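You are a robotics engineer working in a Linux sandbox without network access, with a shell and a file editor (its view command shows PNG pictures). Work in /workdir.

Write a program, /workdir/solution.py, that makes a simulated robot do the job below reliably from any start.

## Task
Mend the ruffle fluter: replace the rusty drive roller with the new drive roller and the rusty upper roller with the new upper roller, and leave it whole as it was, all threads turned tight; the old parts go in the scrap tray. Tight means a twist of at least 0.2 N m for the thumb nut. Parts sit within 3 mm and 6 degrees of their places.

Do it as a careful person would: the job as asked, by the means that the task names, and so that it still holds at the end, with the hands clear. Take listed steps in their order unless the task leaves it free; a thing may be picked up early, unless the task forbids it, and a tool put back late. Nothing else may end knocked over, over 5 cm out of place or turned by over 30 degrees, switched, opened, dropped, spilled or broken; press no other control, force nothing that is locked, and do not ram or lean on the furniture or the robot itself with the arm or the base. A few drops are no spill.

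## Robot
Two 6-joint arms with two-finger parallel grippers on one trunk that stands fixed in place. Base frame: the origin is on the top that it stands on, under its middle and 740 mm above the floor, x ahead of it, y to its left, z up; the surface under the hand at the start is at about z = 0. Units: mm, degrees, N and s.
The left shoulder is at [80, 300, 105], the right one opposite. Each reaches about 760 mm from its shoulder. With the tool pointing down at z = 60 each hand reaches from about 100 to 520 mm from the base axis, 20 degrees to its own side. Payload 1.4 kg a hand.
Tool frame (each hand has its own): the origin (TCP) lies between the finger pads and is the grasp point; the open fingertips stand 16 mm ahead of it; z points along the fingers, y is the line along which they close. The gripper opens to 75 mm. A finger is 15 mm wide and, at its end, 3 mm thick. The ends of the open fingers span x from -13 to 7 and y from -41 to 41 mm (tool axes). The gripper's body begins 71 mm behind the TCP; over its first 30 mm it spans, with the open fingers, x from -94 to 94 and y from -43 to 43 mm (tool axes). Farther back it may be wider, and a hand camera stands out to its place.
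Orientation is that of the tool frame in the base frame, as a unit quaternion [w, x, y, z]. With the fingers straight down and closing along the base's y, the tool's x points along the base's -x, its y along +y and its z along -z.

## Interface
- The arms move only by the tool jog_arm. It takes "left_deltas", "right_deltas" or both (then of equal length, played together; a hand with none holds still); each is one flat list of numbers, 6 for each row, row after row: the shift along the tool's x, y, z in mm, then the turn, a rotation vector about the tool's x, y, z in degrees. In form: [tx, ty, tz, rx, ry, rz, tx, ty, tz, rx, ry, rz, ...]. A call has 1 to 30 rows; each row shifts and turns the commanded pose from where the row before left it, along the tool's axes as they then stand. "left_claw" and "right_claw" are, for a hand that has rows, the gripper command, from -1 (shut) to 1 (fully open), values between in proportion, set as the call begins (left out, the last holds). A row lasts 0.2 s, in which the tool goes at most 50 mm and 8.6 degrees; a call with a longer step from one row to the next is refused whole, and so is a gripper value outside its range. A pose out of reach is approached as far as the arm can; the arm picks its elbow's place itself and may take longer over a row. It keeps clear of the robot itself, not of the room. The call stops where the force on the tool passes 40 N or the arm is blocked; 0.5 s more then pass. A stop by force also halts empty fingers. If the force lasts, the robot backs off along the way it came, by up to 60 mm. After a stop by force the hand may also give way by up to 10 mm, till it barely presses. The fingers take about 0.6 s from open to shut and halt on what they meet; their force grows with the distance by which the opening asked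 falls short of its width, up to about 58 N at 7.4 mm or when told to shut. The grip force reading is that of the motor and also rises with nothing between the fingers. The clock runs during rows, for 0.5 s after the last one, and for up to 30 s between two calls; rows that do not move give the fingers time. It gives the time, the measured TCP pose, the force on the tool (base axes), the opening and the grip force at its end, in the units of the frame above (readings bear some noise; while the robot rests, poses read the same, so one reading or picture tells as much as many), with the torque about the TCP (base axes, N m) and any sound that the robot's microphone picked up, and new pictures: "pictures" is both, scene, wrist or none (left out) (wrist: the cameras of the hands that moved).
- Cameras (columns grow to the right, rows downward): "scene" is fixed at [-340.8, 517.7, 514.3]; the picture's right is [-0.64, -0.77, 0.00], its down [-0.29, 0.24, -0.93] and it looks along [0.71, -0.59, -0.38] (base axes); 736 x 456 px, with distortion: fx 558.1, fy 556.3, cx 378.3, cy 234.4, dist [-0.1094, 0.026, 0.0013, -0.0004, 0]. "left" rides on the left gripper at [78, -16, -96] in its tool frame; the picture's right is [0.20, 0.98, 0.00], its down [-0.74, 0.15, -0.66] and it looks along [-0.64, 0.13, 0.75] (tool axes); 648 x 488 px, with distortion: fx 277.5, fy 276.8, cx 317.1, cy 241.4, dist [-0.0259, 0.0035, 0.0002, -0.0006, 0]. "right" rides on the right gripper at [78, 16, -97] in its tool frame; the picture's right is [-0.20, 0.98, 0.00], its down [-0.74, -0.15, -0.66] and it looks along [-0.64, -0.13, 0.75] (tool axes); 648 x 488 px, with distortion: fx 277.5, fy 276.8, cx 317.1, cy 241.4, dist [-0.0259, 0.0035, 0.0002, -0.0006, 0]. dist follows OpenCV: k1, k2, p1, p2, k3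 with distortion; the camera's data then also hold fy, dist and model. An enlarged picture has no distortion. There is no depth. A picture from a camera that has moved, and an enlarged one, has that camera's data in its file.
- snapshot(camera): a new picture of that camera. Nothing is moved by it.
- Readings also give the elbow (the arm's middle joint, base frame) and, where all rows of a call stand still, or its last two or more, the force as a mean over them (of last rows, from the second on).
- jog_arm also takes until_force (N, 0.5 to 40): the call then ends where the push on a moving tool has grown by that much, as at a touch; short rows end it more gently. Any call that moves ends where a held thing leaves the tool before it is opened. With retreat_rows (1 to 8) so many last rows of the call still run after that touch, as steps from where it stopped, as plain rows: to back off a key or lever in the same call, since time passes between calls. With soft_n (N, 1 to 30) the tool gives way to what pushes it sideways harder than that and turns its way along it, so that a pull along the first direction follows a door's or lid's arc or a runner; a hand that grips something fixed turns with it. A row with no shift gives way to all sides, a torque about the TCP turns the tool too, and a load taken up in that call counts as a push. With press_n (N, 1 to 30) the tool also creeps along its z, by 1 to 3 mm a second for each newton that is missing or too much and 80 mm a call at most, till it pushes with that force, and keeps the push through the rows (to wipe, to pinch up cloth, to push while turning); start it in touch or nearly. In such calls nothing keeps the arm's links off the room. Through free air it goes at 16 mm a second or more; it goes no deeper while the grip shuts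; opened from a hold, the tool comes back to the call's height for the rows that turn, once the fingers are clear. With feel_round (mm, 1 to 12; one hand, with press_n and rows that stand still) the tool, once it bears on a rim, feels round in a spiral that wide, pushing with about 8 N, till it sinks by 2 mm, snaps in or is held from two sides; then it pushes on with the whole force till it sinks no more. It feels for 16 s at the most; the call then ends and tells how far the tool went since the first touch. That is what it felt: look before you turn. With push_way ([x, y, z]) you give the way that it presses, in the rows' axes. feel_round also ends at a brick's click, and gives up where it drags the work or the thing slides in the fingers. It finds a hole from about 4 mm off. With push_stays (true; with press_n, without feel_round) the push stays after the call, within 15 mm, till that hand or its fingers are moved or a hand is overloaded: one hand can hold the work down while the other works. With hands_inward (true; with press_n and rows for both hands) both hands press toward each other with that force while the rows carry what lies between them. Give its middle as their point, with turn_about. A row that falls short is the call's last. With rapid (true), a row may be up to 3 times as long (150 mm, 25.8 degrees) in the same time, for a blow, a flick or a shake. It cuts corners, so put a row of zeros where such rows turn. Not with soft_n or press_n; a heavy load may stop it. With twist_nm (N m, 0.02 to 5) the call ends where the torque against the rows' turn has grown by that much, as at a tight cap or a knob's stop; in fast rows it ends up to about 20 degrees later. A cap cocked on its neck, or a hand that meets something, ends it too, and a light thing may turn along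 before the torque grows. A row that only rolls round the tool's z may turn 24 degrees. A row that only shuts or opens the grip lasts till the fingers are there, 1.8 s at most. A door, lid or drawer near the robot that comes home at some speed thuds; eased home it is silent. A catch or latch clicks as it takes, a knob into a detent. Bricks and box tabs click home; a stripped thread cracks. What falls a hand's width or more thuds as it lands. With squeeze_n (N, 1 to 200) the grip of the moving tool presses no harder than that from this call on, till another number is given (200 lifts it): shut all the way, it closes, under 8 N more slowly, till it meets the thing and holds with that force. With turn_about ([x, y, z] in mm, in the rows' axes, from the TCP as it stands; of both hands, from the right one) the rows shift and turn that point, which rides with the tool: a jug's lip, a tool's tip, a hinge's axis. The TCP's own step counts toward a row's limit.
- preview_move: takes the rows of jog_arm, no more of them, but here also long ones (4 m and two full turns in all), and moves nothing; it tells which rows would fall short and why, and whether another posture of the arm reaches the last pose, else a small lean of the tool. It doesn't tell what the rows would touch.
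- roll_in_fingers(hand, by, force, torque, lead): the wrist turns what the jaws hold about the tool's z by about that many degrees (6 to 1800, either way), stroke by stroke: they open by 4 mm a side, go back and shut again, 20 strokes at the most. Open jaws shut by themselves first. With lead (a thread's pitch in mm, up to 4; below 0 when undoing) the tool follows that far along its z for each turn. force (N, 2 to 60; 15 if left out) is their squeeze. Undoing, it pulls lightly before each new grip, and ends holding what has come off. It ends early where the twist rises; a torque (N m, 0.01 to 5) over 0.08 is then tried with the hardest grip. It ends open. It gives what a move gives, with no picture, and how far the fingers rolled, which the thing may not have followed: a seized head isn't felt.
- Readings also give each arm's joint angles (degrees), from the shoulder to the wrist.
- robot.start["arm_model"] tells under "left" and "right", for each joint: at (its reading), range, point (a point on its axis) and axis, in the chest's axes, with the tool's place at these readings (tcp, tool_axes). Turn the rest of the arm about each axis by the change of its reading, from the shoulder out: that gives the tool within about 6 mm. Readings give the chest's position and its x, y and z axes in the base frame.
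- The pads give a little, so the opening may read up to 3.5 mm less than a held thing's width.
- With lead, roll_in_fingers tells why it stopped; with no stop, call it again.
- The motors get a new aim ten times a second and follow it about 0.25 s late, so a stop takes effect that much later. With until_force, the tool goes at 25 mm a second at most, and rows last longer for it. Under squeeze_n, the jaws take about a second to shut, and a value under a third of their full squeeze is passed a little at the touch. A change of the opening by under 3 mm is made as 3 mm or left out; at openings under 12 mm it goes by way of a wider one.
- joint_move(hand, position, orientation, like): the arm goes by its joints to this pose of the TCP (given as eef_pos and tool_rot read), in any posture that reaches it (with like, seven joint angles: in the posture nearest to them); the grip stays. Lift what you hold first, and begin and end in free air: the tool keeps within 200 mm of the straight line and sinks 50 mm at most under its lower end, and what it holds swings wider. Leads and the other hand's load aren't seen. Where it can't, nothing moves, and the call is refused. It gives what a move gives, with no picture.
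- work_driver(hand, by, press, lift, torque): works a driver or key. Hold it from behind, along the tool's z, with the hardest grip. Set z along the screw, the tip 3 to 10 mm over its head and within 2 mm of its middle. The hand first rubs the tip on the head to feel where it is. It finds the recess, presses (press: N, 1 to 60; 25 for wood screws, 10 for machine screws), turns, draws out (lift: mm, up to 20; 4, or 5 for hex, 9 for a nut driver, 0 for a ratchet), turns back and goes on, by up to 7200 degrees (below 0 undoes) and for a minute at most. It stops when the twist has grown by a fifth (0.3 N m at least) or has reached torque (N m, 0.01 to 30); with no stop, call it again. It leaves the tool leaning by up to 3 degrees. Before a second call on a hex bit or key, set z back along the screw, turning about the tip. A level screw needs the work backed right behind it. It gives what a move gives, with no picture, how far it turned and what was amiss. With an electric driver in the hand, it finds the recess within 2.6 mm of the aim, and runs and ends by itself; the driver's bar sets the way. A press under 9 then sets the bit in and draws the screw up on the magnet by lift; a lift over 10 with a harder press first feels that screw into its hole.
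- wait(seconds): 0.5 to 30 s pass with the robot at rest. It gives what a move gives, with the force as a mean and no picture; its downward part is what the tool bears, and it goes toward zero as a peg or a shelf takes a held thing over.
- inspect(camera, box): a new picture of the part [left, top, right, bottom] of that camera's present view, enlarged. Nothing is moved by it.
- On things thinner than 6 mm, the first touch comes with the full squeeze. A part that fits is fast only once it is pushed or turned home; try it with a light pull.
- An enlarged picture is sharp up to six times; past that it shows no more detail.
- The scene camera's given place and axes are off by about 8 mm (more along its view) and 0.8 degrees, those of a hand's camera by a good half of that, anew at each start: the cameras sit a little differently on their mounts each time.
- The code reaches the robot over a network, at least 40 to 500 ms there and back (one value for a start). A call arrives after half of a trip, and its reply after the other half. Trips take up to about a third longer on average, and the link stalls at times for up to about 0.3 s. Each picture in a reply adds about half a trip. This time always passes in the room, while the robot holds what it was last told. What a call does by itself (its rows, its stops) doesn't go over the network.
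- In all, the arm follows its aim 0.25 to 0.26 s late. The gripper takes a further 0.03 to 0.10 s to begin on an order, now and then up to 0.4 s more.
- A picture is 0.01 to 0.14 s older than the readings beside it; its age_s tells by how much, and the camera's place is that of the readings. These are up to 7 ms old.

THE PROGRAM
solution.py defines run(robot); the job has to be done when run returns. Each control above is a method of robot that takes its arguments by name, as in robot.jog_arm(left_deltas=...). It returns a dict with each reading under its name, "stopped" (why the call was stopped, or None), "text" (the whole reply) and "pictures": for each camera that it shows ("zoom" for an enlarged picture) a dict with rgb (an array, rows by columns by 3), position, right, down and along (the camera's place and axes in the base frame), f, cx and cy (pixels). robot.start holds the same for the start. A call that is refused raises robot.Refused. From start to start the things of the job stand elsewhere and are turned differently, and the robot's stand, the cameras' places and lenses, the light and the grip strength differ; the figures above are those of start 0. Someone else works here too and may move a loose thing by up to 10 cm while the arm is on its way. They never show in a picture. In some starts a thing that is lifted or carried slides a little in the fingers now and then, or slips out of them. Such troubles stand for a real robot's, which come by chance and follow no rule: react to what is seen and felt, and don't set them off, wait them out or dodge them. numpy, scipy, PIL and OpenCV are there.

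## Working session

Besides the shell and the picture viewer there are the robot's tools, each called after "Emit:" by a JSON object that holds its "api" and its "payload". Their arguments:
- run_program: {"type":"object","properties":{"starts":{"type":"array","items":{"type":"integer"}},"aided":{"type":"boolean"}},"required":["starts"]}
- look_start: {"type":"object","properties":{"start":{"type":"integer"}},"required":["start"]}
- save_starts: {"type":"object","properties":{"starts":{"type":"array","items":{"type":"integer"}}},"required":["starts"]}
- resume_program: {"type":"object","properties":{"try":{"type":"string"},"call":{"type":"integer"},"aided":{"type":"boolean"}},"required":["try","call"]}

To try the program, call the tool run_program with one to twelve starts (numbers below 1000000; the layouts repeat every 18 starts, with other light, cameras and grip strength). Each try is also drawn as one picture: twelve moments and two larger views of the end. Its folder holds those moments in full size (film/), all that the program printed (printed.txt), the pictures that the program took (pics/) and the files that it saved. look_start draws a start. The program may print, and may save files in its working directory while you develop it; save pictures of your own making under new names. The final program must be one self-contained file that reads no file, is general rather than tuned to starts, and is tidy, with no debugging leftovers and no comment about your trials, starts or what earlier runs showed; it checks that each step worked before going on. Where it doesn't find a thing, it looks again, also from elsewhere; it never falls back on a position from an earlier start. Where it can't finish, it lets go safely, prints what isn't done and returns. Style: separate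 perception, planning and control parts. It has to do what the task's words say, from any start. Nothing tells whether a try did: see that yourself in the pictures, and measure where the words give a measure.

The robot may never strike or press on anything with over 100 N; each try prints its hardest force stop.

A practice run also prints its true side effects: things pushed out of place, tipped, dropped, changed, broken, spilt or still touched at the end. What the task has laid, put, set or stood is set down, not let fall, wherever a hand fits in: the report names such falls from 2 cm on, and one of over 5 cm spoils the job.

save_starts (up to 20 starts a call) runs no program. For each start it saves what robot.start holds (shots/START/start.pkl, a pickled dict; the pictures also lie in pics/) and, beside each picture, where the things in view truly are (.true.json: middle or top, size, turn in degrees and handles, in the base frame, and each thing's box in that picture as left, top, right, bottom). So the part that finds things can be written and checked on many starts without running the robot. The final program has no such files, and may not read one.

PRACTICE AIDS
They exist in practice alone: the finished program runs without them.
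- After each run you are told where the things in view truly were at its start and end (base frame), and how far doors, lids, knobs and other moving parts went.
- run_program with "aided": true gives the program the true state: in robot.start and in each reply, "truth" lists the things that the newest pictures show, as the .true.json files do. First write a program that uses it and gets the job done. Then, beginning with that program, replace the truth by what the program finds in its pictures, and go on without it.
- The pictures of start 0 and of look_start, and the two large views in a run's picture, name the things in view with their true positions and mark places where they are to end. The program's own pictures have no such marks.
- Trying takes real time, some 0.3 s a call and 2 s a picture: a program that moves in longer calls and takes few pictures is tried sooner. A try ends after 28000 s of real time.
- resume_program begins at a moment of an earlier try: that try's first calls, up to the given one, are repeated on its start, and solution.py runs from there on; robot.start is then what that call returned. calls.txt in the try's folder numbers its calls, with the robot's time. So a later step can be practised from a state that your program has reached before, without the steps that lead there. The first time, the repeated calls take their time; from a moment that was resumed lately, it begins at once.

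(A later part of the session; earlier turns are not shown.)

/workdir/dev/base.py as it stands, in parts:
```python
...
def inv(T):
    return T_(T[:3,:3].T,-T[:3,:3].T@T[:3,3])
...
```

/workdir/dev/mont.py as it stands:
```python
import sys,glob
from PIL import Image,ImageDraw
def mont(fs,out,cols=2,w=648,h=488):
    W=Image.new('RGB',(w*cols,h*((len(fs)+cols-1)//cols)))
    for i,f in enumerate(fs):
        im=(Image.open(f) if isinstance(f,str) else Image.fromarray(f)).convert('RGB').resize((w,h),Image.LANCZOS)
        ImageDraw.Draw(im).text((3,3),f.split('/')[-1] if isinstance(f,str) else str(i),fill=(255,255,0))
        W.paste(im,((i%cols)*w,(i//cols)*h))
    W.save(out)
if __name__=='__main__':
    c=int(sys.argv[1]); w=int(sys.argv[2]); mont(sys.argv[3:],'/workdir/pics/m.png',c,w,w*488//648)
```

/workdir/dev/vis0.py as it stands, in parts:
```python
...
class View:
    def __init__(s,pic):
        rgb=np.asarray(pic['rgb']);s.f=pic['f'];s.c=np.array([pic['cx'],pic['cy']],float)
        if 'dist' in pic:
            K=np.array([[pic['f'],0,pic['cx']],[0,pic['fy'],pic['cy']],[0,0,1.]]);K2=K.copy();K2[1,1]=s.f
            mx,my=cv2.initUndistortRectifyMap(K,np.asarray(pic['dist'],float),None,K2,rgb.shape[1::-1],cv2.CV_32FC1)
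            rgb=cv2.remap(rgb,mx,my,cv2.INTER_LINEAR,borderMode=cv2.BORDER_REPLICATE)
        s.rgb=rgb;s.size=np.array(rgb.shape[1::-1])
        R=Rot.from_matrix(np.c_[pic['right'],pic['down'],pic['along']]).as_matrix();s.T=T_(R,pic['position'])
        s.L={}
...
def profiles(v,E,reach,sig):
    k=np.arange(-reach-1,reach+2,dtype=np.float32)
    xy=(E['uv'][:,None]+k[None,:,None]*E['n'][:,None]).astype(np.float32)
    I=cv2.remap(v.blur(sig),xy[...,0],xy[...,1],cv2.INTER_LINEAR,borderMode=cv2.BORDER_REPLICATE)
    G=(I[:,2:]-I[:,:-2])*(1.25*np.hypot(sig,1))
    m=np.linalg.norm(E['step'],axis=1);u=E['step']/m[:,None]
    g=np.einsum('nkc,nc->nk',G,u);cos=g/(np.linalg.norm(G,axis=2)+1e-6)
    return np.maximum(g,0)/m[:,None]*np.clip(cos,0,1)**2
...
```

```bash
mkdir -p /workdir/src; cd /workdir/src; df -h /workdir | tail -1; cat > a_geom.py <<'E'
"""Mends the ruffle fluter: both rusty rollers go to the scrap tray, the new ones take their places.

Lengths are in mm and angles in degrees. Poses are 4x4 matrices. The bench frame is that of the
bolted-down fluter: origin under its middle, y along the rollers (the knob at -y), z up.
"""
from collections import namedtuple

import cv2
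import numpy as np
from scipy.spatial.transform import Rotation


# ================================================================ geometry

def turn(degrees):
    """Rotation matrix of a rotation vector."""
    return cv2.Rodrigues(np.radians(np.asarray(degrees, float)))[0]


def turn_of(matrix):
    """Rotation vector of a rotation matrix or a pose."""
    return np.degrees(Rotation.from_matrix(matrix[:3, :3]).as_rotvec())


def pose(at=(0, 0, 0), rotation=None):
    result = np.eye(4)
    result[:3, 3] = at
    if rotation is not None:
        result[:3, :3] = rotation
    return result


def inverse(p):
    return pose(-p[:3, :3].T @ p[:3, 3], p[:3, :3].T)


def apply(p, points):
    return np.asarray(points, float) @ p[:3, :3].T + p[:3, 3]


def from_twist(twist):
    return pose(twist[:3], turn(twist[3:]))


def twist_of(p):
    return np.r_[p[:3, 3], turn_of(p)]


def adjoint(p):
    """Carries small twists from the frame of a pose to its parent frame."""
    r = p[:3, :3]
    return np.block([[r, np.radians(np.cross(p[:3, 3], r.T).T)], [np.zeros((3, 3)), r]])


def flat(x, y, z=0.0, yaw=0.0):
    return pose((x, y, z), turn((0, 0, yaw)))


def raised(p, height):
    return pose((0, 0, height)) @ p


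def yaw_of(p):
    return np.degrees(np.arctan2(-p[0, 1], p[1, 1]))


def unit(vector):
    return vector / (np.linalg.norm(vector, axis=-1, keepdims=True) + 1e-12)


def angle_between(a, b):
    return np.degrees(np.arccos(np.clip(unit(a) @ unit(b), -1, 1)))


def swing(a, b):
    """The least rotation that brings direction a to direction b."""
    return turn(unit(np.cross(a, b)) * angle_between(a, b))


def spread(*deviations):
    """Covariance of independent errors."""
    return np.diag(np.square(np.array(deviations, float)))


def hand_down(at, yaw=0.0, lean=0.0, toward=None):
    """Tool pose with the fingers down, leaning so that they point toward an azimuth.

    At yaw 0 the jaws close along y and the camera looks along +x.
    """
    azimuth = np.radians(yaw if toward is None else toward)
    leaning = turn(lean * np.array([np.sin(azimuth), -np.cos(azimuth), 0]))
    return pose(at, leaning @ turn((0, 0, yaw)) @ np.diag([-1.0, 1.0, -1.0]))

E
cat > b_models.py <<'E'

# ================================================================ perception: what things look like

COLOURS = {
    "table": (130, 128, 115), "black": (32, 32, 32), "red": (125, 25, 28), "brass": (135, 98, 25),
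    "steel": (175, 175, 170), "rust": (78, 38, 26), "rusty knob": (50, 26, 22),
    "wood": (155, 103, 52), "blue": (38, 75, 125),
}
MATERIALS = list(COLOURS)


def shade(rgb):
    """Log brightness and two log chroma channels: steps in them hardly depend on the light."""
    log = np.log(np.asarray(rgb, np.float32) + 12)
    return np.stack([log.mean(-1), 1.5 * (log[..., 0] - log[..., 1]), log[..., 1] - log[..., 2]], -1)


SHADES = shade(list(COLOURS.values()))

Solid = namedtuple("Solid", "round pose half material bevel")


def block(xs, ys, zs, material, bevel=0.5):
    spans = np.array([xs, ys, zs], float)
    return Solid(False, pose(spans.mean(1)), np.ptp(spans, axis=1) / 2, MATERIALS.index(material), bevel)


def peg(x, y, zs, diameter, material):
    """An upright cylinder."""
    half = np.array([diameter, diameter, np.ptp(zs)]) / 2
    return Solid(True, pose((x, y, np.mean(zs))), half, MATERIALS.index(material), 0)


def shaft(ys, diameter, material):
    """A cylinder on the y axis."""
    return peg(0, 0, ys, diameter, material)._replace(pose=pose((0, np.mean(ys), 0), turn((90, 0, 0))))


def placed(solids, where):
    return [solid._replace(pose=where @ solid.pose) for solid in solids]


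STUDS = {"left": (-21, 74), "right": (21, -74)}
POST_TOP, PLATE_TOP, STUD_TOP = 89, 95, 107
NUT_HEIGHT = 34


def frame_shape():
    solids = [block((-49.7, 49.7), (-99.7, 99.7), (0, 15.5), "black", 2.5)]
    for end in (-1, 1):
        ys = (61 * end, 85 * end)
        solids += [block((-30, 30), ys, (15, 47), "black"),
                   block((-30, -5.5), ys, (47, POST_TOP), "black"),
                   block((5.5, 30), ys, (47, POST_TOP), "black"),
                   block((-12, 12), (95 * end, 121.8 * end), (0, 6.5), "black"),
                   peg(0, 112 * end, (6.5, 9), 9, "steel")]
    return solids + [peg(x, y, (POST_TOP, STUD_TOP), 6, "steel") for x, y in STUDS.values()]


def yoke_shape():
    """Origin: the middle of the plane that its feet stand on."""
    solids = [block((-7.8, 7.8), (-68, 68), (12.5, 24), "red", 1.5)]
    for end in (-1, 1):
        solids += [block((-30, 30), (61.5 * end, 85 * end), (0, 6), "red"),
                   block((-8, 8), (63 * end, 72 * end), (6, 18), "red", 1)]
    return solids


def nut_shape():
    """Origin: the mouth of its thread."""
    return [peg(0, 0, (0, 24), 13.8, "brass"), peg(0, 0, (24, NUT_HEIGHT), 25.2, "brass")]


def roller_shape(material, knob=None):
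    """Origin: the middle of the fluted barrel."""
    solids = [shaft((-59, 59), 28, material), shaft((59, 85), 10, material),
              shaft((-92 if knob else -85, -59), 10, material)]
    return solids + [shaft((-105, -92), 45, knob)] if knob else solids


# The outline of the finger at +y as its camera sees it, with y counted from its pad.
FINGER_OUTLINE = np.array([(7.9, 19.2, -45), (7.3, 6.5, -12.9), (6.7, 2, 14.8), (5.4, -0.2, 15.2),
                           (-4.2, -0.4, 14.8), (-16.5, -0.4, 1), (-36, 0, -22)])
FINGER_HULLS = [np.array([(8, 0, 16), (8, 2.5, 16), (-5, 0, 16), (-5, 2.5, 16), (8, 0, -13), (8, 7, -13),
                          (-30, 0, -13), (-30, 7, -13)]),
                np.array([(8, 0, -13), (8, 7, -13), (-30, 0, -13), (-30, 7, -13), (9, 0, -65), (9, 29, -65),
                          (-94, 0, -55), (-94, 35, -55)])]
GRIPPER_HULL = np.array([(x, y, z) for x in (-94, 8) for y in (-75, 75) for z in (-68, -105)])


def on_finger(points, side, opening):
    return (points + (0, opening / 2, 0)) * (1, side, 1)

E
cat > c_vision.py <<'E'

# ================================================================ perception: finding them in pictures

Edges = namedtuple("Edges", "points pixels normals steps")
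Match = namedtuple("Match", "pose covariance score count")


def camera_pose(picture):
    axes = np.c_[picture["right"], picture["down"], picture["along"]]
    return pose(picture["position"], Rotation.from_matrix(axes).as_matrix())


class View:
    """A picture without distortion. Points and poses given to it are in the camera's frame."""

    def __init__(self, picture):
        rgb = np.asarray(picture["rgb"])
        self.size = np.array(rgb.shape[1::-1])
        self.focal = picture["f"]
        self.centre = np.array([picture["cx"], picture["cy"]]) - 0.5
        if picture.get("dist") is not None:
            given, wanted = (np.array([[self.focal, 0, self.centre[0]], [0, fy, self.centre[1]], [0, 0, 1]])
                             for fy in (picture["fy"], self.focal))
            maps = cv2.initUndistortRectifyMap(given, np.asarray(picture["dist"], float), None, wanted,
                                               rgb.shape[1::-1], cv2.CV_32FC1)
            rgb = cv2.remap(rgb, *maps, cv2.INTER_LINEAR, borderMode=cv2.BORDER_REPLICATE)
        self.rgb = rgb
        self.free = np.ones(rgb.shape[:2], np.uint8)
        self._blurred = {}

    def blurred(self, sigma):
        if sigma not in self._blurred:
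            self._blurred[sigma] = cv2.GaussianBlur(shade(self.rgb), (0, 0), sigma)
        return self._blurred[sigma]

    def project(self, points):
        return self.focal * points[..., :2] / np.maximum(points[..., 2:], 1) + self.centre

    def rays(self, pixels):
        return np.c_[(pixels - self.centre) / self.focal, np.ones(len(pixels))]

    def shows(self, points):
        pixels = self.project(points)
        inside = (points[:, 2] > 15) & (pixels > 3).all(1) & (pixels < self.size - 4).all(1)
        column, row = np.clip(pixels, 0, self.size - 1).astype(int).T
        return inside & (self.free[row, column] > 0)

    def hide_gripper(self, tool, opening):
        hulls = [on_finger(hull, side, opening) for hull in FINGER_HULLS for side in (-1, 1)]
        for hull in hulls + [GRIPPER_HULL]:
            corners = cv2.convexHull(self.project(apply(tool, hull)).astype(np.int32))
            cv2.fillConvexPoly(self.free, corners, 0)
            cv2.polylines(self.free, [corners], True, 0, int(self.focal / 70))


def sample(image, pixels):
    pixels = pixels.astype(np.float32)
    return cv2.remap(image, pixels[..., 0], pixels[..., 1], cv2.INTER_LINEAR, borderMode=cv2.BORDER_REPLICATE)


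def cast(solids, rays):
    """For rays from the camera: at what multiple of itself each meets a solid, and which (-1: none)."""
    nearest, hit = np.full(len(rays), np.inf), np.full(len(rays), -1)
    for index, solid in enumerate(solids):
        eye, way = inverse(solid.pose)[:3, 3], rays @ solid.pose[:3, :3] + 1e-12
        low, high = (-solid.half - eye) / way, (solid.half - eye) / way
        enter, leave = np.minimum(low, high).max(1), np.maximum(low, high).min(1)
        if solid.round:
            a, b = (way[:, :2] ** 2).sum(1), way[:, :2] @ eye[:2]
            root = np.sqrt(np.maximum(b * b - a * (eye[:2] @ eye[:2] - solid.half[0] ** 2), 0))
            enter, leave = np.maximum(enter, (-b - root) / a), np.minimum(leave, (-b + root) / a)
        closer = (enter < leave) & (enter > 0) & (enter < nearest)
        nearest[closer], hit[closer] = enter[closer], index
    return nearest, hit


def outline(solid, spacing):
    """Rows of (point on a contour of the solid, its tangent, the shift that its bevel causes)."""
    eye, half = inverse(solid.pose)[:3, 3], solid.half
    pieces = [np.zeros((0, 9))]

    def add_line(middle, axis, shift):
        count = max(2, int(2 * half[axis] / spacing))
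        rows = np.tile(np.r_[middle, np.eye(3)[axis], shift], (count, 1))
        rows[:, axis] = ((np.arange(count) + 0.5) / count * 2 - 1) * (half[axis] - solid.bevel)
        pieces.append(rows)

    if solid.round:
        angles = np.linspace(0, 2 * np.pi, max(20, int(2 * np.pi * half[0] / spacing)), endpoint=False)
        cos, sin, zero = np.cos(angles), np.sin(angles), 0 * angles
        opening = np.arccos(min(1, half[0] / np.hypot(eye[0], eye[1])))
        for side in (-1, 1):
            pieces.append(np.c_[np.c_[cos, sin, side + zero] * half, -sin, cos, zero, zero, zero, zero])
            angle = np.arctan2(eye[1], eye[0]) + side * opening
            add_line(half * (np.cos(angle), np.sin(angle), 0), 2, np.zeros(3))
    else:
        for axis in range(3):
            for signs in ((-1, -1), (-1, 1), (1, -1), (1, 1)):
                corner = np.insert(np.array(signs, float), axis, 0)
                if (corner * eye > half).sum() == 1:
                    out = unit(np.cross(np.eye(3)[axis], corner * half - eye))
                    out *= np.sign(out @ corner)
                    add_line(corner * half, axis, out * solid.bevel * (1 - out @ corner))
    rows = np.vstack(pieces).reshape(-1, 3, 3) @ solid.pose[:3, :3].T
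    rows[:, 0] += solid.pose[:3, 3]
    return rows


def normals_at(view, points, tangents):
    along = unit(view.project(points + 0.01 * tangents) - view.project(points))
    return np.c_[along[:, 1], -along[:, 0]]


def visible_edges(view, solids, others, spacing=2.0):
    """The contours of the solids that part two materials in this view, with the step in shade to expect."""
    outlines = [outline(solid, spacing) for solid in solids]
    owner = np.concatenate([np.full(len(rows), index) for index, rows in enumerate(outlines)])
    rows = np.vstack(outlines)
    shown = view.shows(rows[:, 0])
    owner, (points, tangents, shifts) = owner[shown], rows[shown].transpose(1, 0, 2)
    pixels, normals = view.project(points), normals_at(view, points, tangents)
    aside = normals * view.focal / points[:, 2:]
    everything = solids + others
    depth, hit = cast(everything, np.vstack([points, view.rays(pixels - aside), view.rays(pixels + aside)]))
    hit = hit.reshape(3, -1)[1:]
    before, after = np.array([solid.material for solid in everything] + [0])[hit]
    keep = (depth[:len(points)] > 1 - 0.4 / points[:, 2]) & (before != after) & (hit == owner).any(0)
    points = (points + shifts)[keep]
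    return Edges(points, view.project(points), normals[keep], (SHADES[after] - SHADES[before])[keep])


def finger_edges(view, tool, opening):
    starts, ways = FINGER_OUTLINE[:-1], np.diff(FINGER_OUTLINE, axis=0)
    counts = np.maximum(3, np.linalg.norm(ways, axis=1) // 1.5).astype(int)
    line = np.vstack([start + way * ((np.arange(count) + 0.5) / count)[:, None]
                      for start, way, count in zip(starts, ways, counts)])
    points = apply(tool, np.vstack([on_finger(line, side, opening) for side in (-1, 1)]))
    tangents = np.vstack([np.repeat(ways, counts, 0) * (-side, -1, -side) for side in (-1, 1)]) @ tool[:3, :3].T
    shown = view.shows(points)
    points, tangents = points[shown], tangents[shown]
    steps = np.tile(SHADES[0] - SHADES[1], (len(points), 1))
    return Edges(points, view.project(points), normals_at(view, points, tangents), steps)


def edge_strength(gradients, steps, sigma):
    """How well the gradients (per pixel, across each edge) agree with the expected steps: 0 to 1."""
    along = np.einsum("nkc,nc->nk", gradients, unit(steps))
    agreement = np.clip(along / (np.linalg.norm(gradients, axis=2) + 1e-6), 0, 1)
    return along * agreement ** 2 * 5 * np.hypot(sigma, 1) / np.linalg.norm(steps, axis=1)[:, None]


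def edge_candidates(view, edges, reach):
    """Offsets (in pixels, along the normals) and weights of the steps found near each expected edge."""
    sigma = 1 if reach < 14 else 2
    offsets = np.arange(-reach - 2, reach + 3)
    line = sample(view.blurred(sigma), edges.pixels[:, None] + offsets[:, None] * edges.normals[:, None])
    strength = edge_strength((line[:, 2:] - line[:, :-2]) / 2, edges.steps, sigma)
    left, middle, right = strength[:, :-2], strength[:, 1:-1], strength[:, 2:]
    peak = (middle > left) & (middle >= right) & (middle > 0.15)
    fraction = np.where(peak, 0.5 * (left - right) / np.minimum(left + right - 2 * middle, -1e-9), 0)
    return offsets[2:-2] + fraction, np.where(peak, np.tanh(middle), 0)


def best_shift(view, edges_at, guess, reach):
    """Slides the outline across the picture, by up to reach mm, to where it meets the most edges."""
    edges = edges_at(guess)
    if len(edges.points) < 12:
        return guess, 0.0
    edges = Edges(*(field[::1 + len(field) // 250] for field in edges))
    scale = view.focal / np.median(edges.points[:, 2])
    sigma = max(1, round(scale * max(0.6, reach / 30)))
    ticks = np.arange(0, reach * scale + sigma, 1.5 * sigma)
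    shifts = np.stack(np.meshgrid(*[np.r_[-ticks[:0:-1], ticks]] * 2), -1).reshape(-1, 2)
    pixels = edges.pixels[:, None] + shifts
    across = sigma * edges.normals[:, None]
    gradients = (sample(view.blurred(sigma), pixels + across) - sample(view.blurred(sigma), pixels - across))
    scores = np.tanh(edge_strength(gradients / (2 * sigma), edges.steps, sigma)).mean(0)
    best = (scores * (1 - 0.1 * (shifts ** 2).sum(1) / (reach * scale) ** 2)).argmax()
    middle = edges.pixels.mean(0)
    return pose(rotation=swing(*view.rays(np.array([middle, middle + shifts[best]])))) @ guess, scores[best]


def refine(view, edges_at, start, prior, covariance, reaches):
    """Moves a pose till its edges lie on those of the picture, holding it to the prior as the covariance says."""
    stiffness, current = np.linalg.inv(covariance), start
    for reach in reaches:
        edges = edges_at(current)
        points, rows = edges.points, np.arange(len(edges.points))
        if len(points) < 12:
            return Match(prior, covariance, 0.0, len(points))
        scale = view.focal / np.median(points[:, 2])
        span = int(max(3, reach * scale))
        offsets, weights = edge_candidates(view, edges, span)
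        slope = np.c_[edges.normals, -(edges.normals * points[:, :2]).sum(1) / points[:, 2]]
        slope = slope * view.focal / points[:, 2:] @ current[:3, :3]
        jacobian = np.c_[slope, np.radians(np.cross(apply(inverse(current), points), slope))]
        drift, step = twist_of(inverse(prior) @ current), np.zeros(6)
        for width in np.geomspace(0.7 * span, max(1, 0.25 * span), 6):
            support = weights / (1 + ((offsets - (jacobian @ step)[:, None]) / width) ** 2) ** 2
            chosen = rows, support.argmax(1)
            weighted = jacobian.T * support[chosen] / (width ** 2 + (0.5 * scale) ** 2)
            information = weighted @ jacobian + stiffness
            step = np.linalg.solve(information, weighted @ offsets[chosen] - stiffness @ drift)
        current = current @ from_twist(step)
    agrees = (weights[chosen] > 0.2) & (np.abs(offsets[chosen] - jacobian @ step) < max(1.2, 0.7 * scale))
    return Match(current, np.linalg.inv(information), agrees.mean(), len(points))


def match(view, edges_at, prior, covariance):
    """The pose near the prior that explains the picture best."""
    points = edges_at(prior).points
    if len(points) < 12:
        return Match(prior, covariance, 0.0, len(points))
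    lever = adjoint(inverse(pose(points.mean(0))) @ prior)[:2]
    doubt = np.sqrt(np.trace(lever @ covariance @ lever.T))
    starts = [best_shift(view, edges_at, prior, min(45, 2 + 2.5 * doubt))[0]]
    reaches = (7, 5, 3, 2, 1.2) if doubt > 4 else (3.5, 2, 1.2)
    return max((refine(view, edges_at, start, prior, covariance, reaches) for start in starts + [prior]),
               key=lambda found: found.score)


def edges_of(view, solids, others=()):
    return lambda where: visible_edges(view, placed(solids, where), list(others))

E
cat > ../dev/lib.py <<'E'
import glob,pickle,sys
sys.path.insert(0,'/workdir/dev')
for _f in sorted(glob.glob('/workdir/src/[a-y]_*.py')): exec(compile(open(_f).read(),_f,'exec'))
np.set_printoptions(suppress=True,linewidth=200,precision=2)
from mont import mont
def overlay(view,edges,k=1,col=(0,255,255),im=None,gamma=1):
    if im is None: im=cv2.resize(((view.rgb/255.)**gamma*255).astype(np.uint8),None,fx=k,fy=k,interpolation=cv2.INTER_CUBIC)
    for p in edges.pixels: cv2.circle(im,tuple(((p+.5)*k*8-4).astype(int)),8,col,-1,cv2.LINE_AA,3)
    return im
def reading(r,h):
    w,x,y,z=r[h+'_tool_rot'];return pose(r[h+'_eef_pos'],Rotation.from_quat([x,y,z,w]).as_matrix())
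def calib(pic,r,h):
    v=View(pic);nom=inverse(camera_pose(pic))@reading(r,h);op=r[h+'_opening']
    A=adjoint(inverse(nom));m=match(v,lambda T:finger_edges(v,T,op),nom,A@spread(4,4,4,.3,.3,.3)@A.T)
    return v,nom,m
E
cd ../dev; cat > t1.py <<'E'
from lib import *
for s in range(18):
    st=pickle.load(open(f'../shots/{s}/start.pkl','rb'))
    o=''
    for h in('left','right'):
        v,nom,m=calib(st['pictures'][h],st,h);o+=f'{m.score:.2f} {twist_of(inverse(nom)@m.pose).round(1)} '
    print(s,o)
print(np.sqrt(np.diag(m.covariance)))
E
time python3 t1.py
```

```text
/dev/vda        252G  1.6G   80G   2% /
0 0.98 [-2.5 -1.4  3.6 -0.3  0.1  0.2] 0.89 [ 0.3 -2.1 -6.8 -0.1 -0.3  0.2] 
1 0.98 [ 6.1 -2.7 -3.5  0.  -0.2 -0.1] 0.85 [-3.6  1.5  3.7 -0.1  0.1  0.1] 
2 0.95 [-3.4 -0.2  2.2 -0.1 -0.   0.2] 0.83 [-4.  -1.3  4.7 -0.   0.   0.1] 
3 0.96 [ 5.6  1.8 -6.5 -0.1  0.1 -0. ] 0.99 [ 1.2 -2.  -0.7  0.3 -0.1 -0.1] 
4 0.98 [ 3.   1.5  1.9  0.1 -0.1 -0.1] 0.93 [-5.4  0.7  2.7  0.1 -0.3 -0. ] 
5 0.98 [ 1.1 -2.   2.4 -0.  -0.1  0. ] 0.99 [-4.9  4.1 -4.4  0.2 -0.3 -0.1] 
6 0.96 [ 0.9  3.9 -2.6 -0.1 -0.1  0. ] 0.98 [-0.4  3.8 -0.7  0.4  0.1 -0.3] 
7 0.86 [-0.3 -5.5  7.1 -0.   0.1  0.1] 0.98 [ 1.5  0.4  2.7  0.2 -0.  -0.1] 
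8 0.97 [-1.8  2.7 -2.1 -0.6 -0.2  0.3] 0.80 [-4.3 -0.6 -4.8  0.1 -0.4  0. ] 
9 0.95 [ 4.4 -0.  -2.1 -0.1 -0.1  0. ] 0.98 [-0.6  1.6 -3.9 -0.1 -0.1  0.1] 
10 0.94 [ 0.2 -0.6  2.   0.2 -0.2 -0.2] 0.98 [ 8.9  2.8 -5.  -0.  -0.   0.1] 
11 0.98 [ 1.2 -3.4 -3.6  0.1 -0.2 -0.1] 0.92 [ 3.3 -1.2 -4.1  0.2 -0.2 -0. ] 
12 0.93 [-12.2  -0.6   5.4   0.   -0.2   0. ] 0.98 [  5.2  -0.6 -10.7  -0.1  -0.    0.2] 
13 0.98 [ 4.5  4.2  4.4  0.1  0.2 -0.1] 0.98 [-7.1 -0.2  3.3  0.4 -0.3 -0.2] 
14 0.97 [-2.6 -0.2  2.4  0.1 -0.1 -0.1] 0.98 [-7.2 -3.4  1.2  0.3 -0.5 -0.1] 
15 1.00 [-3.7 -0.1  8.5 -0.4 -0.   0.2] 0.93 [-0.6 -1.9  1.5  0.4  0.  -0.2] 
16 0.93 [ 4.4  0.6 -0.7 -0.1 -0.   0. ] 0.96 [ 1.7 -1.3 -8.7  0.  -0.1  0.1] 
17 0.98 [-1.   2.6 -0.3 -0.1 -0.1 -0. ] 0.95 [-0.   1.4 -1.7  0.  -0.  -0. ] 
[0.17 0.13 0.36 0.17 0.23 0.25]
real	0m2.361s
user	0m2.309s
sys	0m0.316s
```

```bash
cd /workdir/src; cat > d_kin.py <<'E'

# ================================================================ planning: the arms' kinematics

JOINTS = [0, 1, 3, 4, 5, 6]


def reading_pose(reply, hand):
    w, x, y, z = reply[hand + "_tool_rot"]
    return pose(reply[hand + "_eef_pos"], Rotation.from_quat([x, y, z, w]).as_matrix())


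class Chain:
    """An arm as its readings describe it, in the robot's base frame."""

    def __init__(self, start, hand):
        model, chest = start["arm_model"][hand], np.array(start["chest position"])
        self.rest = np.array(model["at"])[JOINTS]
        self.low, self.high = np.array(model["range"])[JOINTS].T
        self.points = np.array(model["point"])[JOINTS] + chest
        self.axes = unit(np.array(model["axis"])[JOINTS])
        self.tool = pose(model["tcp"] + chest, Rotation.from_matrix(np.array(model["tool_axes"]).T).as_matrix())

    def forward(self, angles):
        """The tool's pose, and its twist (in its own axes) for a degree of each joint."""
        link, twists = np.eye(4), []
        for point, axis, angle in zip(self.points, self.axes, angles - self.rest):
            twists.append(adjoint(link @ pose(point)) @ np.r_[0, 0, 0, axis])
            link = link @ pose(point) @ pose(rotation=turn(axis * angle)) @ pose(-point)
        tool = link @ self.tool
        return tool, adjoint(inverse(tool)) @ np.array(twists).T

    def solve(self, target, angles):
        """The joint angles for a tool pose, starting from the given ones; limits are not applied."""
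        for _ in range(40):
            tool, jacobian = self.forward(angles)
            step = np.linalg.lstsq(jacobian, twist_of(inverse(tool) @ target), rcond=None)[0]
            angles = angles + step / max(1, np.abs(step).max() / 20)
            if np.abs(step).max() < 0.003:
                break
        return angles

    def margin(self, angles):
        return min((angles - self.low).min(), (self.high - angles).min())

E
cd ../dev; cat > e6.py <<'E'
import pickle
class A0:
    def __init__(s,robot,h):
        s.r=robot;s.h=h;s.ch=Chain(robot.start,h);s.q=s.ch.rest.copy();s.note(robot.start);s.cmd=s.q.copy()
    def note(s,o):
        s.o=o;s.T=reading_pose(o,s.h);s.q=s.ch.solve(s.T,s.q);return o
    def goq(s,q,**kw):
        A=s.ch.forward(s.cmd)[0];B=s.ch.forward(q)[0];d=twist_of(inverse(A)@B)
        n=int(max(1,np.ceil(np.linalg.norm(d[:3])/30),np.ceil(np.linalg.norm(d[3:])/7)));rows=[]
        for i in range(1,n+1):
            B=s.ch.forward(s.cmd+(q-s.cmd)*i/n)[0];rows+=list(twist_of(inverse(A)@B));A=B
        s.cmd=q.copy();o=s.note(s.r.jog_arm(**{s.h+'_deltas':rows},**kw))
        if o['stopped'] or abs(s.q-q).max()>2.5: print('!!',o['text'])
    def go(s,T): 
        q=s.ch.solve(T,s.q)
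        if s.ch.margin(q)<1: print('limit',q.round(1));return None
        s.goq(q);return q
def run(robot):
    log=[];rng=np.random.default_rng(1)
    y=[t for t in robot.start['truth'] if t['name']=='fluter yoke'][0]['centre']
    for h,sg in(('left',1),('right',-1)):
        A=A0(robot,h);A.go(hand_down([280,260*sg,170],0,5))
        for i in range(14):
            yaw=[0,-20,-45,-70,-90,-110,-135,-90,-45,20,0,-45,-90,-60][i]*sg
            p=np.array([y[0]+rng.uniform(-15,25),y[1]+sg*rng.uniform(-20,50),rng.uniform(175,200)])
            q=A.go(hand_down(p,yaw,rng.uniform(14,22),-45*sg))
            if q is None: continue
            if i%4==1:
                out=[]
                for k in range(6):
                    e=q-A.q;out.append(np.r_[e,np.linalg.norm(A.T[:3,3]-p)].round(2).tolist());A.goq(A.cmd+e*.9)
                print(*out,sep='\n');print()
            pic=robot.snapshot(camera=h)['pictures'][h]
            log.append(dict(hand=h,read={k:v for k,v in A.o.items() if k not in('pictures','truth')},pic=pic,q=A.q,cmd=A.cmd))
        A.go(hand_down([280,260*sg,170],0,5));A.go(hand_down([300,380*sg,170],0,8))
    pickle.dump((robot.start,y,log),open('log.pkl','wb'))
E
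cat ../src/a_*.py ../src/d_*.py e6.py > ../solution.py
```

```text
(no output)
```

Emit:
{"api": "run_program", "payload": {"starts": [1,5], "aided": true}}

```text
start 1: the program ran to its end; ended at 151 s after 108 calls; force stops 0; side effects: none; picture: runs/008_start1/film.png
truly, at the start (base frame, mm): new drive roller middle [252.0, 243.0, 35.0], turned 174.0 degrees; new upper roller middle [332.0, 245.0, 35.0], turned 174.0 degrees; fluter yoke middle [310.0, -50.0, 101.0], turned -90.0 degrees; thumb nut middle [289.0, 24.0, 112.0], turned -90.0 degrees; thumb nut middle [331.0, -124.0, 112.0], turned -90.0 degrees; rusty drive roller middle [310.0, -60.0, 52.0], turned 179.0 degrees; rusty upper roller middle [310.0, -50.0, 80.0], turned -177.0 degrees; scrap tray top [310.0, -340.0, 4.0], turned -90.0 degrees; scrap tray middle [310.0, -340.0, 15.0], turned -90.0 degrees; roller cradle middle [292.0, 249.0, 19.0], turned -96.0 degrees; fabric remnant middle [345.0, 560.0, 15.0], turned -88.0 degrees; leaflet middle [611.0, -85.0, 133.0], turned -101.0 degrees; fabric remnant middle [625.0, 560.0, 15.0], turned -91.0 degrees; fabric remnant middle [345.0, -660.0, 15.0], turned -93.0 degrees; fabric remnant middle [625.0, -660.0, 15.0], turned -87.0 degrees
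truly, at the end (base frame, mm): new drive roller middle [252.0, 243.0, 35.0], turned 174.0 degrees; new upper roller middle [332.0, 245.0, 35.0], turned 174.0 degrees; fluter yoke middle [310.0, -50.0, 101.0], turned -90.0 degrees; thumb nut middle [289.0, 24.0, 112.0], turned -90.0 degrees; thumb nut middle [331.0, -124.0, 112.0], turned -90.0 degrees; rusty drive roller middle [310.0, -60.0, 52.0], turned 179.0 degrees; rusty upper roller middle [310.0, -50.0, 80.0], turned -177.0 degrees; scrap tray top [310.0, -340.0, 4.0], turned -90.0 degrees; scrap tray middle [310.0, -340.0, 15.0], turned -90.0 degrees; roller cradle middle [292.0, 249.0, 19.0], turned -96.0 degrees; fabric remnant middle [345.0, 560.0, 15.0], turned -88.0 degrees; fabric remnant middle [345.0, -660.0, 15.0], turned -93.0 degrees; notions box middle [80.0, 622.0, 60.0], turned 0.0 degrees; fabric remnant middle [625.0, 560.0, 15.0], turned -91.0 degrees; notions box middle [80.0, -722.0, 60.0], turned -180.0 degrees; leaflet middle [611.0, -85.0, 133.0], turned -101.0 degrees
[0.27, 0.75, -0.38, 0.15, 0.74, -0.38, 4.06]
[0.0, 0.13, 0.19, -0.09, -0.1, -0.18, 1.72]
[-0.02, -0.39, 0.67, -0.46, -0.05, -0.21, 0.37]
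[-0.09, -0.33, 0.4, -0.31, -0.07, 0.31, 0.73]
[0.01, -0.15, -0.4, 0.39, 0.02, 0.28, 2.82]
[-0.01, -0.16, -0.36, 0.36, 0.03, 0.38, 2.7]

limit [55.3 47.6 19.  95.4 93.2  9.8]
[0.14, -0.9, 0.32, -0.38, 0.73, -0.32, 6.06]
[0.04, 0.1, -0.75, 0.36, 0.23, -0.11, 3.15]
[0.05, 0.16, -0.63, 0.4, -0.13, -0.09, 1.84]
[0.03, 0.3, -0.0, 0.32, -0.25, 0.2, 3.06]
[-0.03, 0.25, 0.13, 0.12, -0.26, 0.14, 2.98]
[0.14, 0.12, 0.32, -0.27, -0.05, 0.31, 2.74]

[-0.1, -0.39, 0.18, 0.55, -0.39, 0.33, 3.51]
[-0.14, -0.42, -0.15, 0.15, -0.09, -0.11, 3.65]
[0.03, -0.37, 0.16, -0.78, -0.0, -0.04, 3.18]
[0.08, -0.08, 0.2, -0.46, 0.25, -0.15, 1.17]
[-0.02, -0.09, 0.2, -0.39, 0.14, -0.12, 1.05]
[0.05, -0.06, 0.14, -0.25, 0.21, -0.07, 0.65]

[-0.12, 0.84, -0.69, 0.58, -0.28, 0.41, 2.79]
[-0.2, -0.28, 0.31, -0.14, -0.52, -0.23, 0.76]
[-0.16, -0.17, 0.16, -0.01, -0.04, -0.25, 1.35]
[0.17, -0.12, 0.07, 0.02, -0.0, -0.24, 1.17]
[0.16, -0.22, 0.2, -0.11, 0.08, -0.0, 1.13]
[0.18, -0.27, 0.29, -0.2, 0.25, 0.16, 0.95]

[0.45, 0.47, -0.59, -0.63, 0.92, -0.21, 5.0]
[0.21, -0.09, 0.12, -0.11, 0.02, -0.05, 1.24]
[-0.27, -0.02, 0.1, -0.03, -0.24, 0.24, 0.93]
[-0.17, -0.02, 0.07, 0.15, -0.03, 0.2, 1.13]
[-0.24, -0.01, 0.01, 0.21, -0.26, -0.08, 1.2]
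[-0.11, 0.03, -0.04, 0.28, -0.12, 0.02, 1.01]

[-0.43, -0.87, 0.7, -0.72, 0.12, -0.52, 3.65]
[-0.04, -0.1, 0.16, -0.25, 0.25, -0.22, 1.14]
[0.13, -0.12, 0.2, -0.12, 0.11, -0.02, 0.54]
[0.17, -0.08, 0.13, 0.03, 0.16, 0.11, 0.89]
[0.17, -0.01, 0.04, 0.04, 0.14, 0.02, 0.63]
[0.05, 0.47, -0.71, 0.47, -0.04, 0.29, 1.2]

[-0.07, -1.01, 0.49, -0.52, -0.11, 0.42, 4.19]
[-0.1, -0.06, 0.05, -0.01, -0.12, -0.13, 0.44]
[-0.07, -0.0, 0.07, -0.1, -0.13, -0.22, 0.3]
[0.01, 0.1, -0.01, -0.1, 0.06, -0.16, 0.73]
[0.02, 0.12, -0.05, -0.07, 0.06, -0.15, 0.69]
[-0.05, 0.2, -0.18, 0.2, -0.07, -0.2, 0.49]

[-0.32, 0.52, -0.47, 0.42, -0.21, 0.44, 1.75]
[0.27, 0.04, 0.12, -0.11, 0.09, 0.42, 1.96]
[0.01, 0.07, 0.16, -0.09, -0.04, -0.14, 1.18]
[0.1, 0.15, -0.06, 0.07, -0.03, -0.14, 0.96]
[0.06, -0.14, 0.05, -0.33, -0.01, -0.19, 1.37]
[0.01, -0.19, 0.17, -0.41, -0.01, -0.14, 1.13]

start 5: the program ran to its end; ended at 126 s after 110 calls; force stops 0; side effects: none; picture: runs/008_start5/film.png
truly, at the start (base frame, mm): new drive roller middle [223.0, 221.0, 35.0], turned -145.0 degrees; new upper roller middle [284.0, 274.0, 35.0], turned -145.0 degrees; fluter yoke middle [260.0, -50.0, 101.0], turned -90.0 degrees; thumb nut middle [239.0, 24.0, 112.0], turned -90.0 degrees; thumb nut middle [281.0, -124.0, 112.0], turned -90.0 degrees; rusty drive roller middle [260.0, -60.0, 52.0], turned 179.0 degrees; rusty upper roller middle [260.0, -50.0, 80.0], turned -177.0 degrees; scrap tray top [260.0, -340.0, 4.0], turned -90.0 degrees; roller cradle middle [250.0, 251.0, 19.0], turned -55.0 degrees; scrap tray middle [260.0, -340.0, 15.0], turned -90.0 degrees; fabric remnant middle [295.0, 560.0, 15.0], turned -88.0 degrees; leaflet middle [573.0, -31.0, 133.0],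 turned -104.0 degrees; fabric remnant middle [575.0, 560.0, 15.0], turned -91.0 degrees; fabric remnant middle [295.0, -660.0, 15.0], turned -93.0 degrees; fabric remnant middle [575.0, -660.0, 15.0], turned -87.0 degrees
truly, at the end (base frame, mm): new drive roller middle [223.0, 221.0, 35.0], turned -145.0 degrees; new upper roller middle [284.0, 274.0, 35.0], turned -145.0 degrees; fluter yoke middle [260.0, -50.0, 101.0], turned -90.0 degrees; thumb nut middle [239.0, 24.0, 112.0], turned -90.0 degrees; thumb nut middle [281.0, -124.0, 112.0], turned -90.0 degrees; rusty drive roller middle [260.0, -60.0, 52.0], turned 179.0 degrees; rusty upper roller middle [260.0, -50.0, 80.0], turned -177.0 degrees; scrap tray top [260.0, -340.0, 4.0], turned -90.0 degrees; scrap tray middle [260.0, -340.0, 15.0], turned -90.0 degrees; roller cradle middle [250.0, 251.0, 19.0], turned -55.0 degrees; fabric remnant middle [295.0, 560.0, 15.0], turned -88.0 degrees; fabric remnant middle [295.0, -660.0, 15.0], turned -93.0 degrees; fabric remnant middle [575.0, 560.0, 15.0], turned -91.0 degrees; notions box middle [30.0, 622.0, 60.0], turned 0.0 degrees; fabric remnant middle [575.0, -660.0, 15.0], turned -87.0 degrees; leaflet middle [573.0, -31.0, 133.0], turned -104.0 degrees
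[0.18, 0.5, -0.35, 0.34, 0.25, -0.5, 1.92]
[0.11, 0.17, 0.05, 0.26, 0.16, 0.04, 1.92]
[0.05, -0.29, 0.32, -0.37, 0.02, 0.06, 0.71]
[-0.1, -0.24, 0.33, -0.35, 0.07, 0.03, 0.92]
[0.07, -0.22, 0.18, -0.21, 0.1, 0.07, 0.72]
[-0.04, -0.18, -0.37, 0.21, 0.01, 0.09, 2.81]

[0.18, -0.61, 0.39, -0.52, 0.33, -0.38, 2.95]
[-0.02, -0.27, -0.02, -0.02, -0.02, -0.3, 2.05]
[-0.05, -0.16, 0.16, -0.09, -0.03, -0.15, 0.58]
[0.03, -0.12, 0.19, -0.11, 0.12, -0.0, 0.33]
[0.03, -0.1, 0.16, -0.1, 0.12, 0.0, 0.23]
[0.03, -0.1, 0.16, -0.1, 0.12, 0.0, 0.23]

[-0.16, -0.79, 0.36, 0.52, -0.49, 0.64, 4.98]
[0.02, -0.21, 0.17, -0.23, -0.09, -0.17, 0.78]
[0.0, 0.01, 0.07, -0.2, -0.14, -0.07, 0.73]
[-0.01, 0.04, 0.04, -0.2, -0.16, -0.19, 0.74]
[0.02, 0.07, -0.08, -0.2, 0.31, -0.22, 1.35]
[0.03, 0.06, -0.06, -0.21, 0.32, -0.21, 1.25]

[-0.13, 1.05, -1.26, 1.05, -0.57, 0.45, 1.78]
[-0.21, -0.1, 0.09, -0.15, -0.26, -0.34, 0.92]
[-0.09, -0.16, 0.19, -0.21, -0.05, -0.08, 0.53]
[-0.08, -0.17, 0.2, -0.22, -0.07, -0.23, 0.53]
[-0.0, -0.18, 0.31, -0.32, -0.05, -0.15, 0.26]
[-0.03, -0.17, 0.32, -0.23, -0.11, -0.17, 0.38]

[0.17, 0.73, -0.48, -0.69, 0.46, -0.28, 5.47]
[0.21, -0.09, -0.15, -0.0, 0.02, -0.05, 1.7]
[0.04, -0.16, 0.37, -0.03, -0.08, -0.17, 1.69]
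[-0.05, -0.14, 0.28, 0.11, 0.07, 0.3, 1.63]
[-0.16, -0.17, 0.34, 0.12, -0.3, 0.15, 1.88]
[-0.11, -0.19, 0.05, 0.23, -0.14, 0.15, 1.47]

[0.18, -0.46, 0.12, -0.28, 0.24, -0.52, 2.21]
[0.15, -0.06, -0.23, 0.16, 0.19, 0.41, 1.45]
[0.08, -0.05, -0.16, 0.09, -0.06, 0.38, 1.15]
[0.06, 0.28, -0.16, 0.11, -0.07, 0.3, 1.02]
[-0.21, 0.3, -0.2, 0.11, -0.13, -0.38, 1.22]
[-0.16, 0.29, -0.23, 0.13, -0.11, -0.33, 1.01]

[-0.22, -0.83, 0.49, -0.57, -0.2, 0.5, 2.82]
[0.04, 0.36, -0.6, 0.39, 0.07, 0.1, 1.17]
[-0.03, 0.17, -0.33, 0.13, -0.1, -0.07, 1.07]
[-0.03, 0.17, -0.33, 0.13, -0.1, -0.07, 1.07]
[0.02, 0.24, -0.42, 0.24, -0.02, -0.03, 0.96]
[0.03, 0.24, -0.31, 0.29, -0.05, -0.01, 0.33]

[-0.13, 0.75, -0.86, 0.68, -0.24, 0.65, 1.01]
[-0.09, -0.03, 0.05, -0.05, -0.24, -0.06, 0.12]
[-0.08, -0.05, 0.07, -0.05, -0.23, -0.05, 0.19]
[0.16, -0.1, 0.09, -0.08, 0.31, -0.03, 0.23]
[0.08, -0.14, 0.18, -0.17, 0.17, -0.2, 0.19]
[0.04, -0.16, 0.21, -0.18, 0.18, -0.14, 0.41]
```

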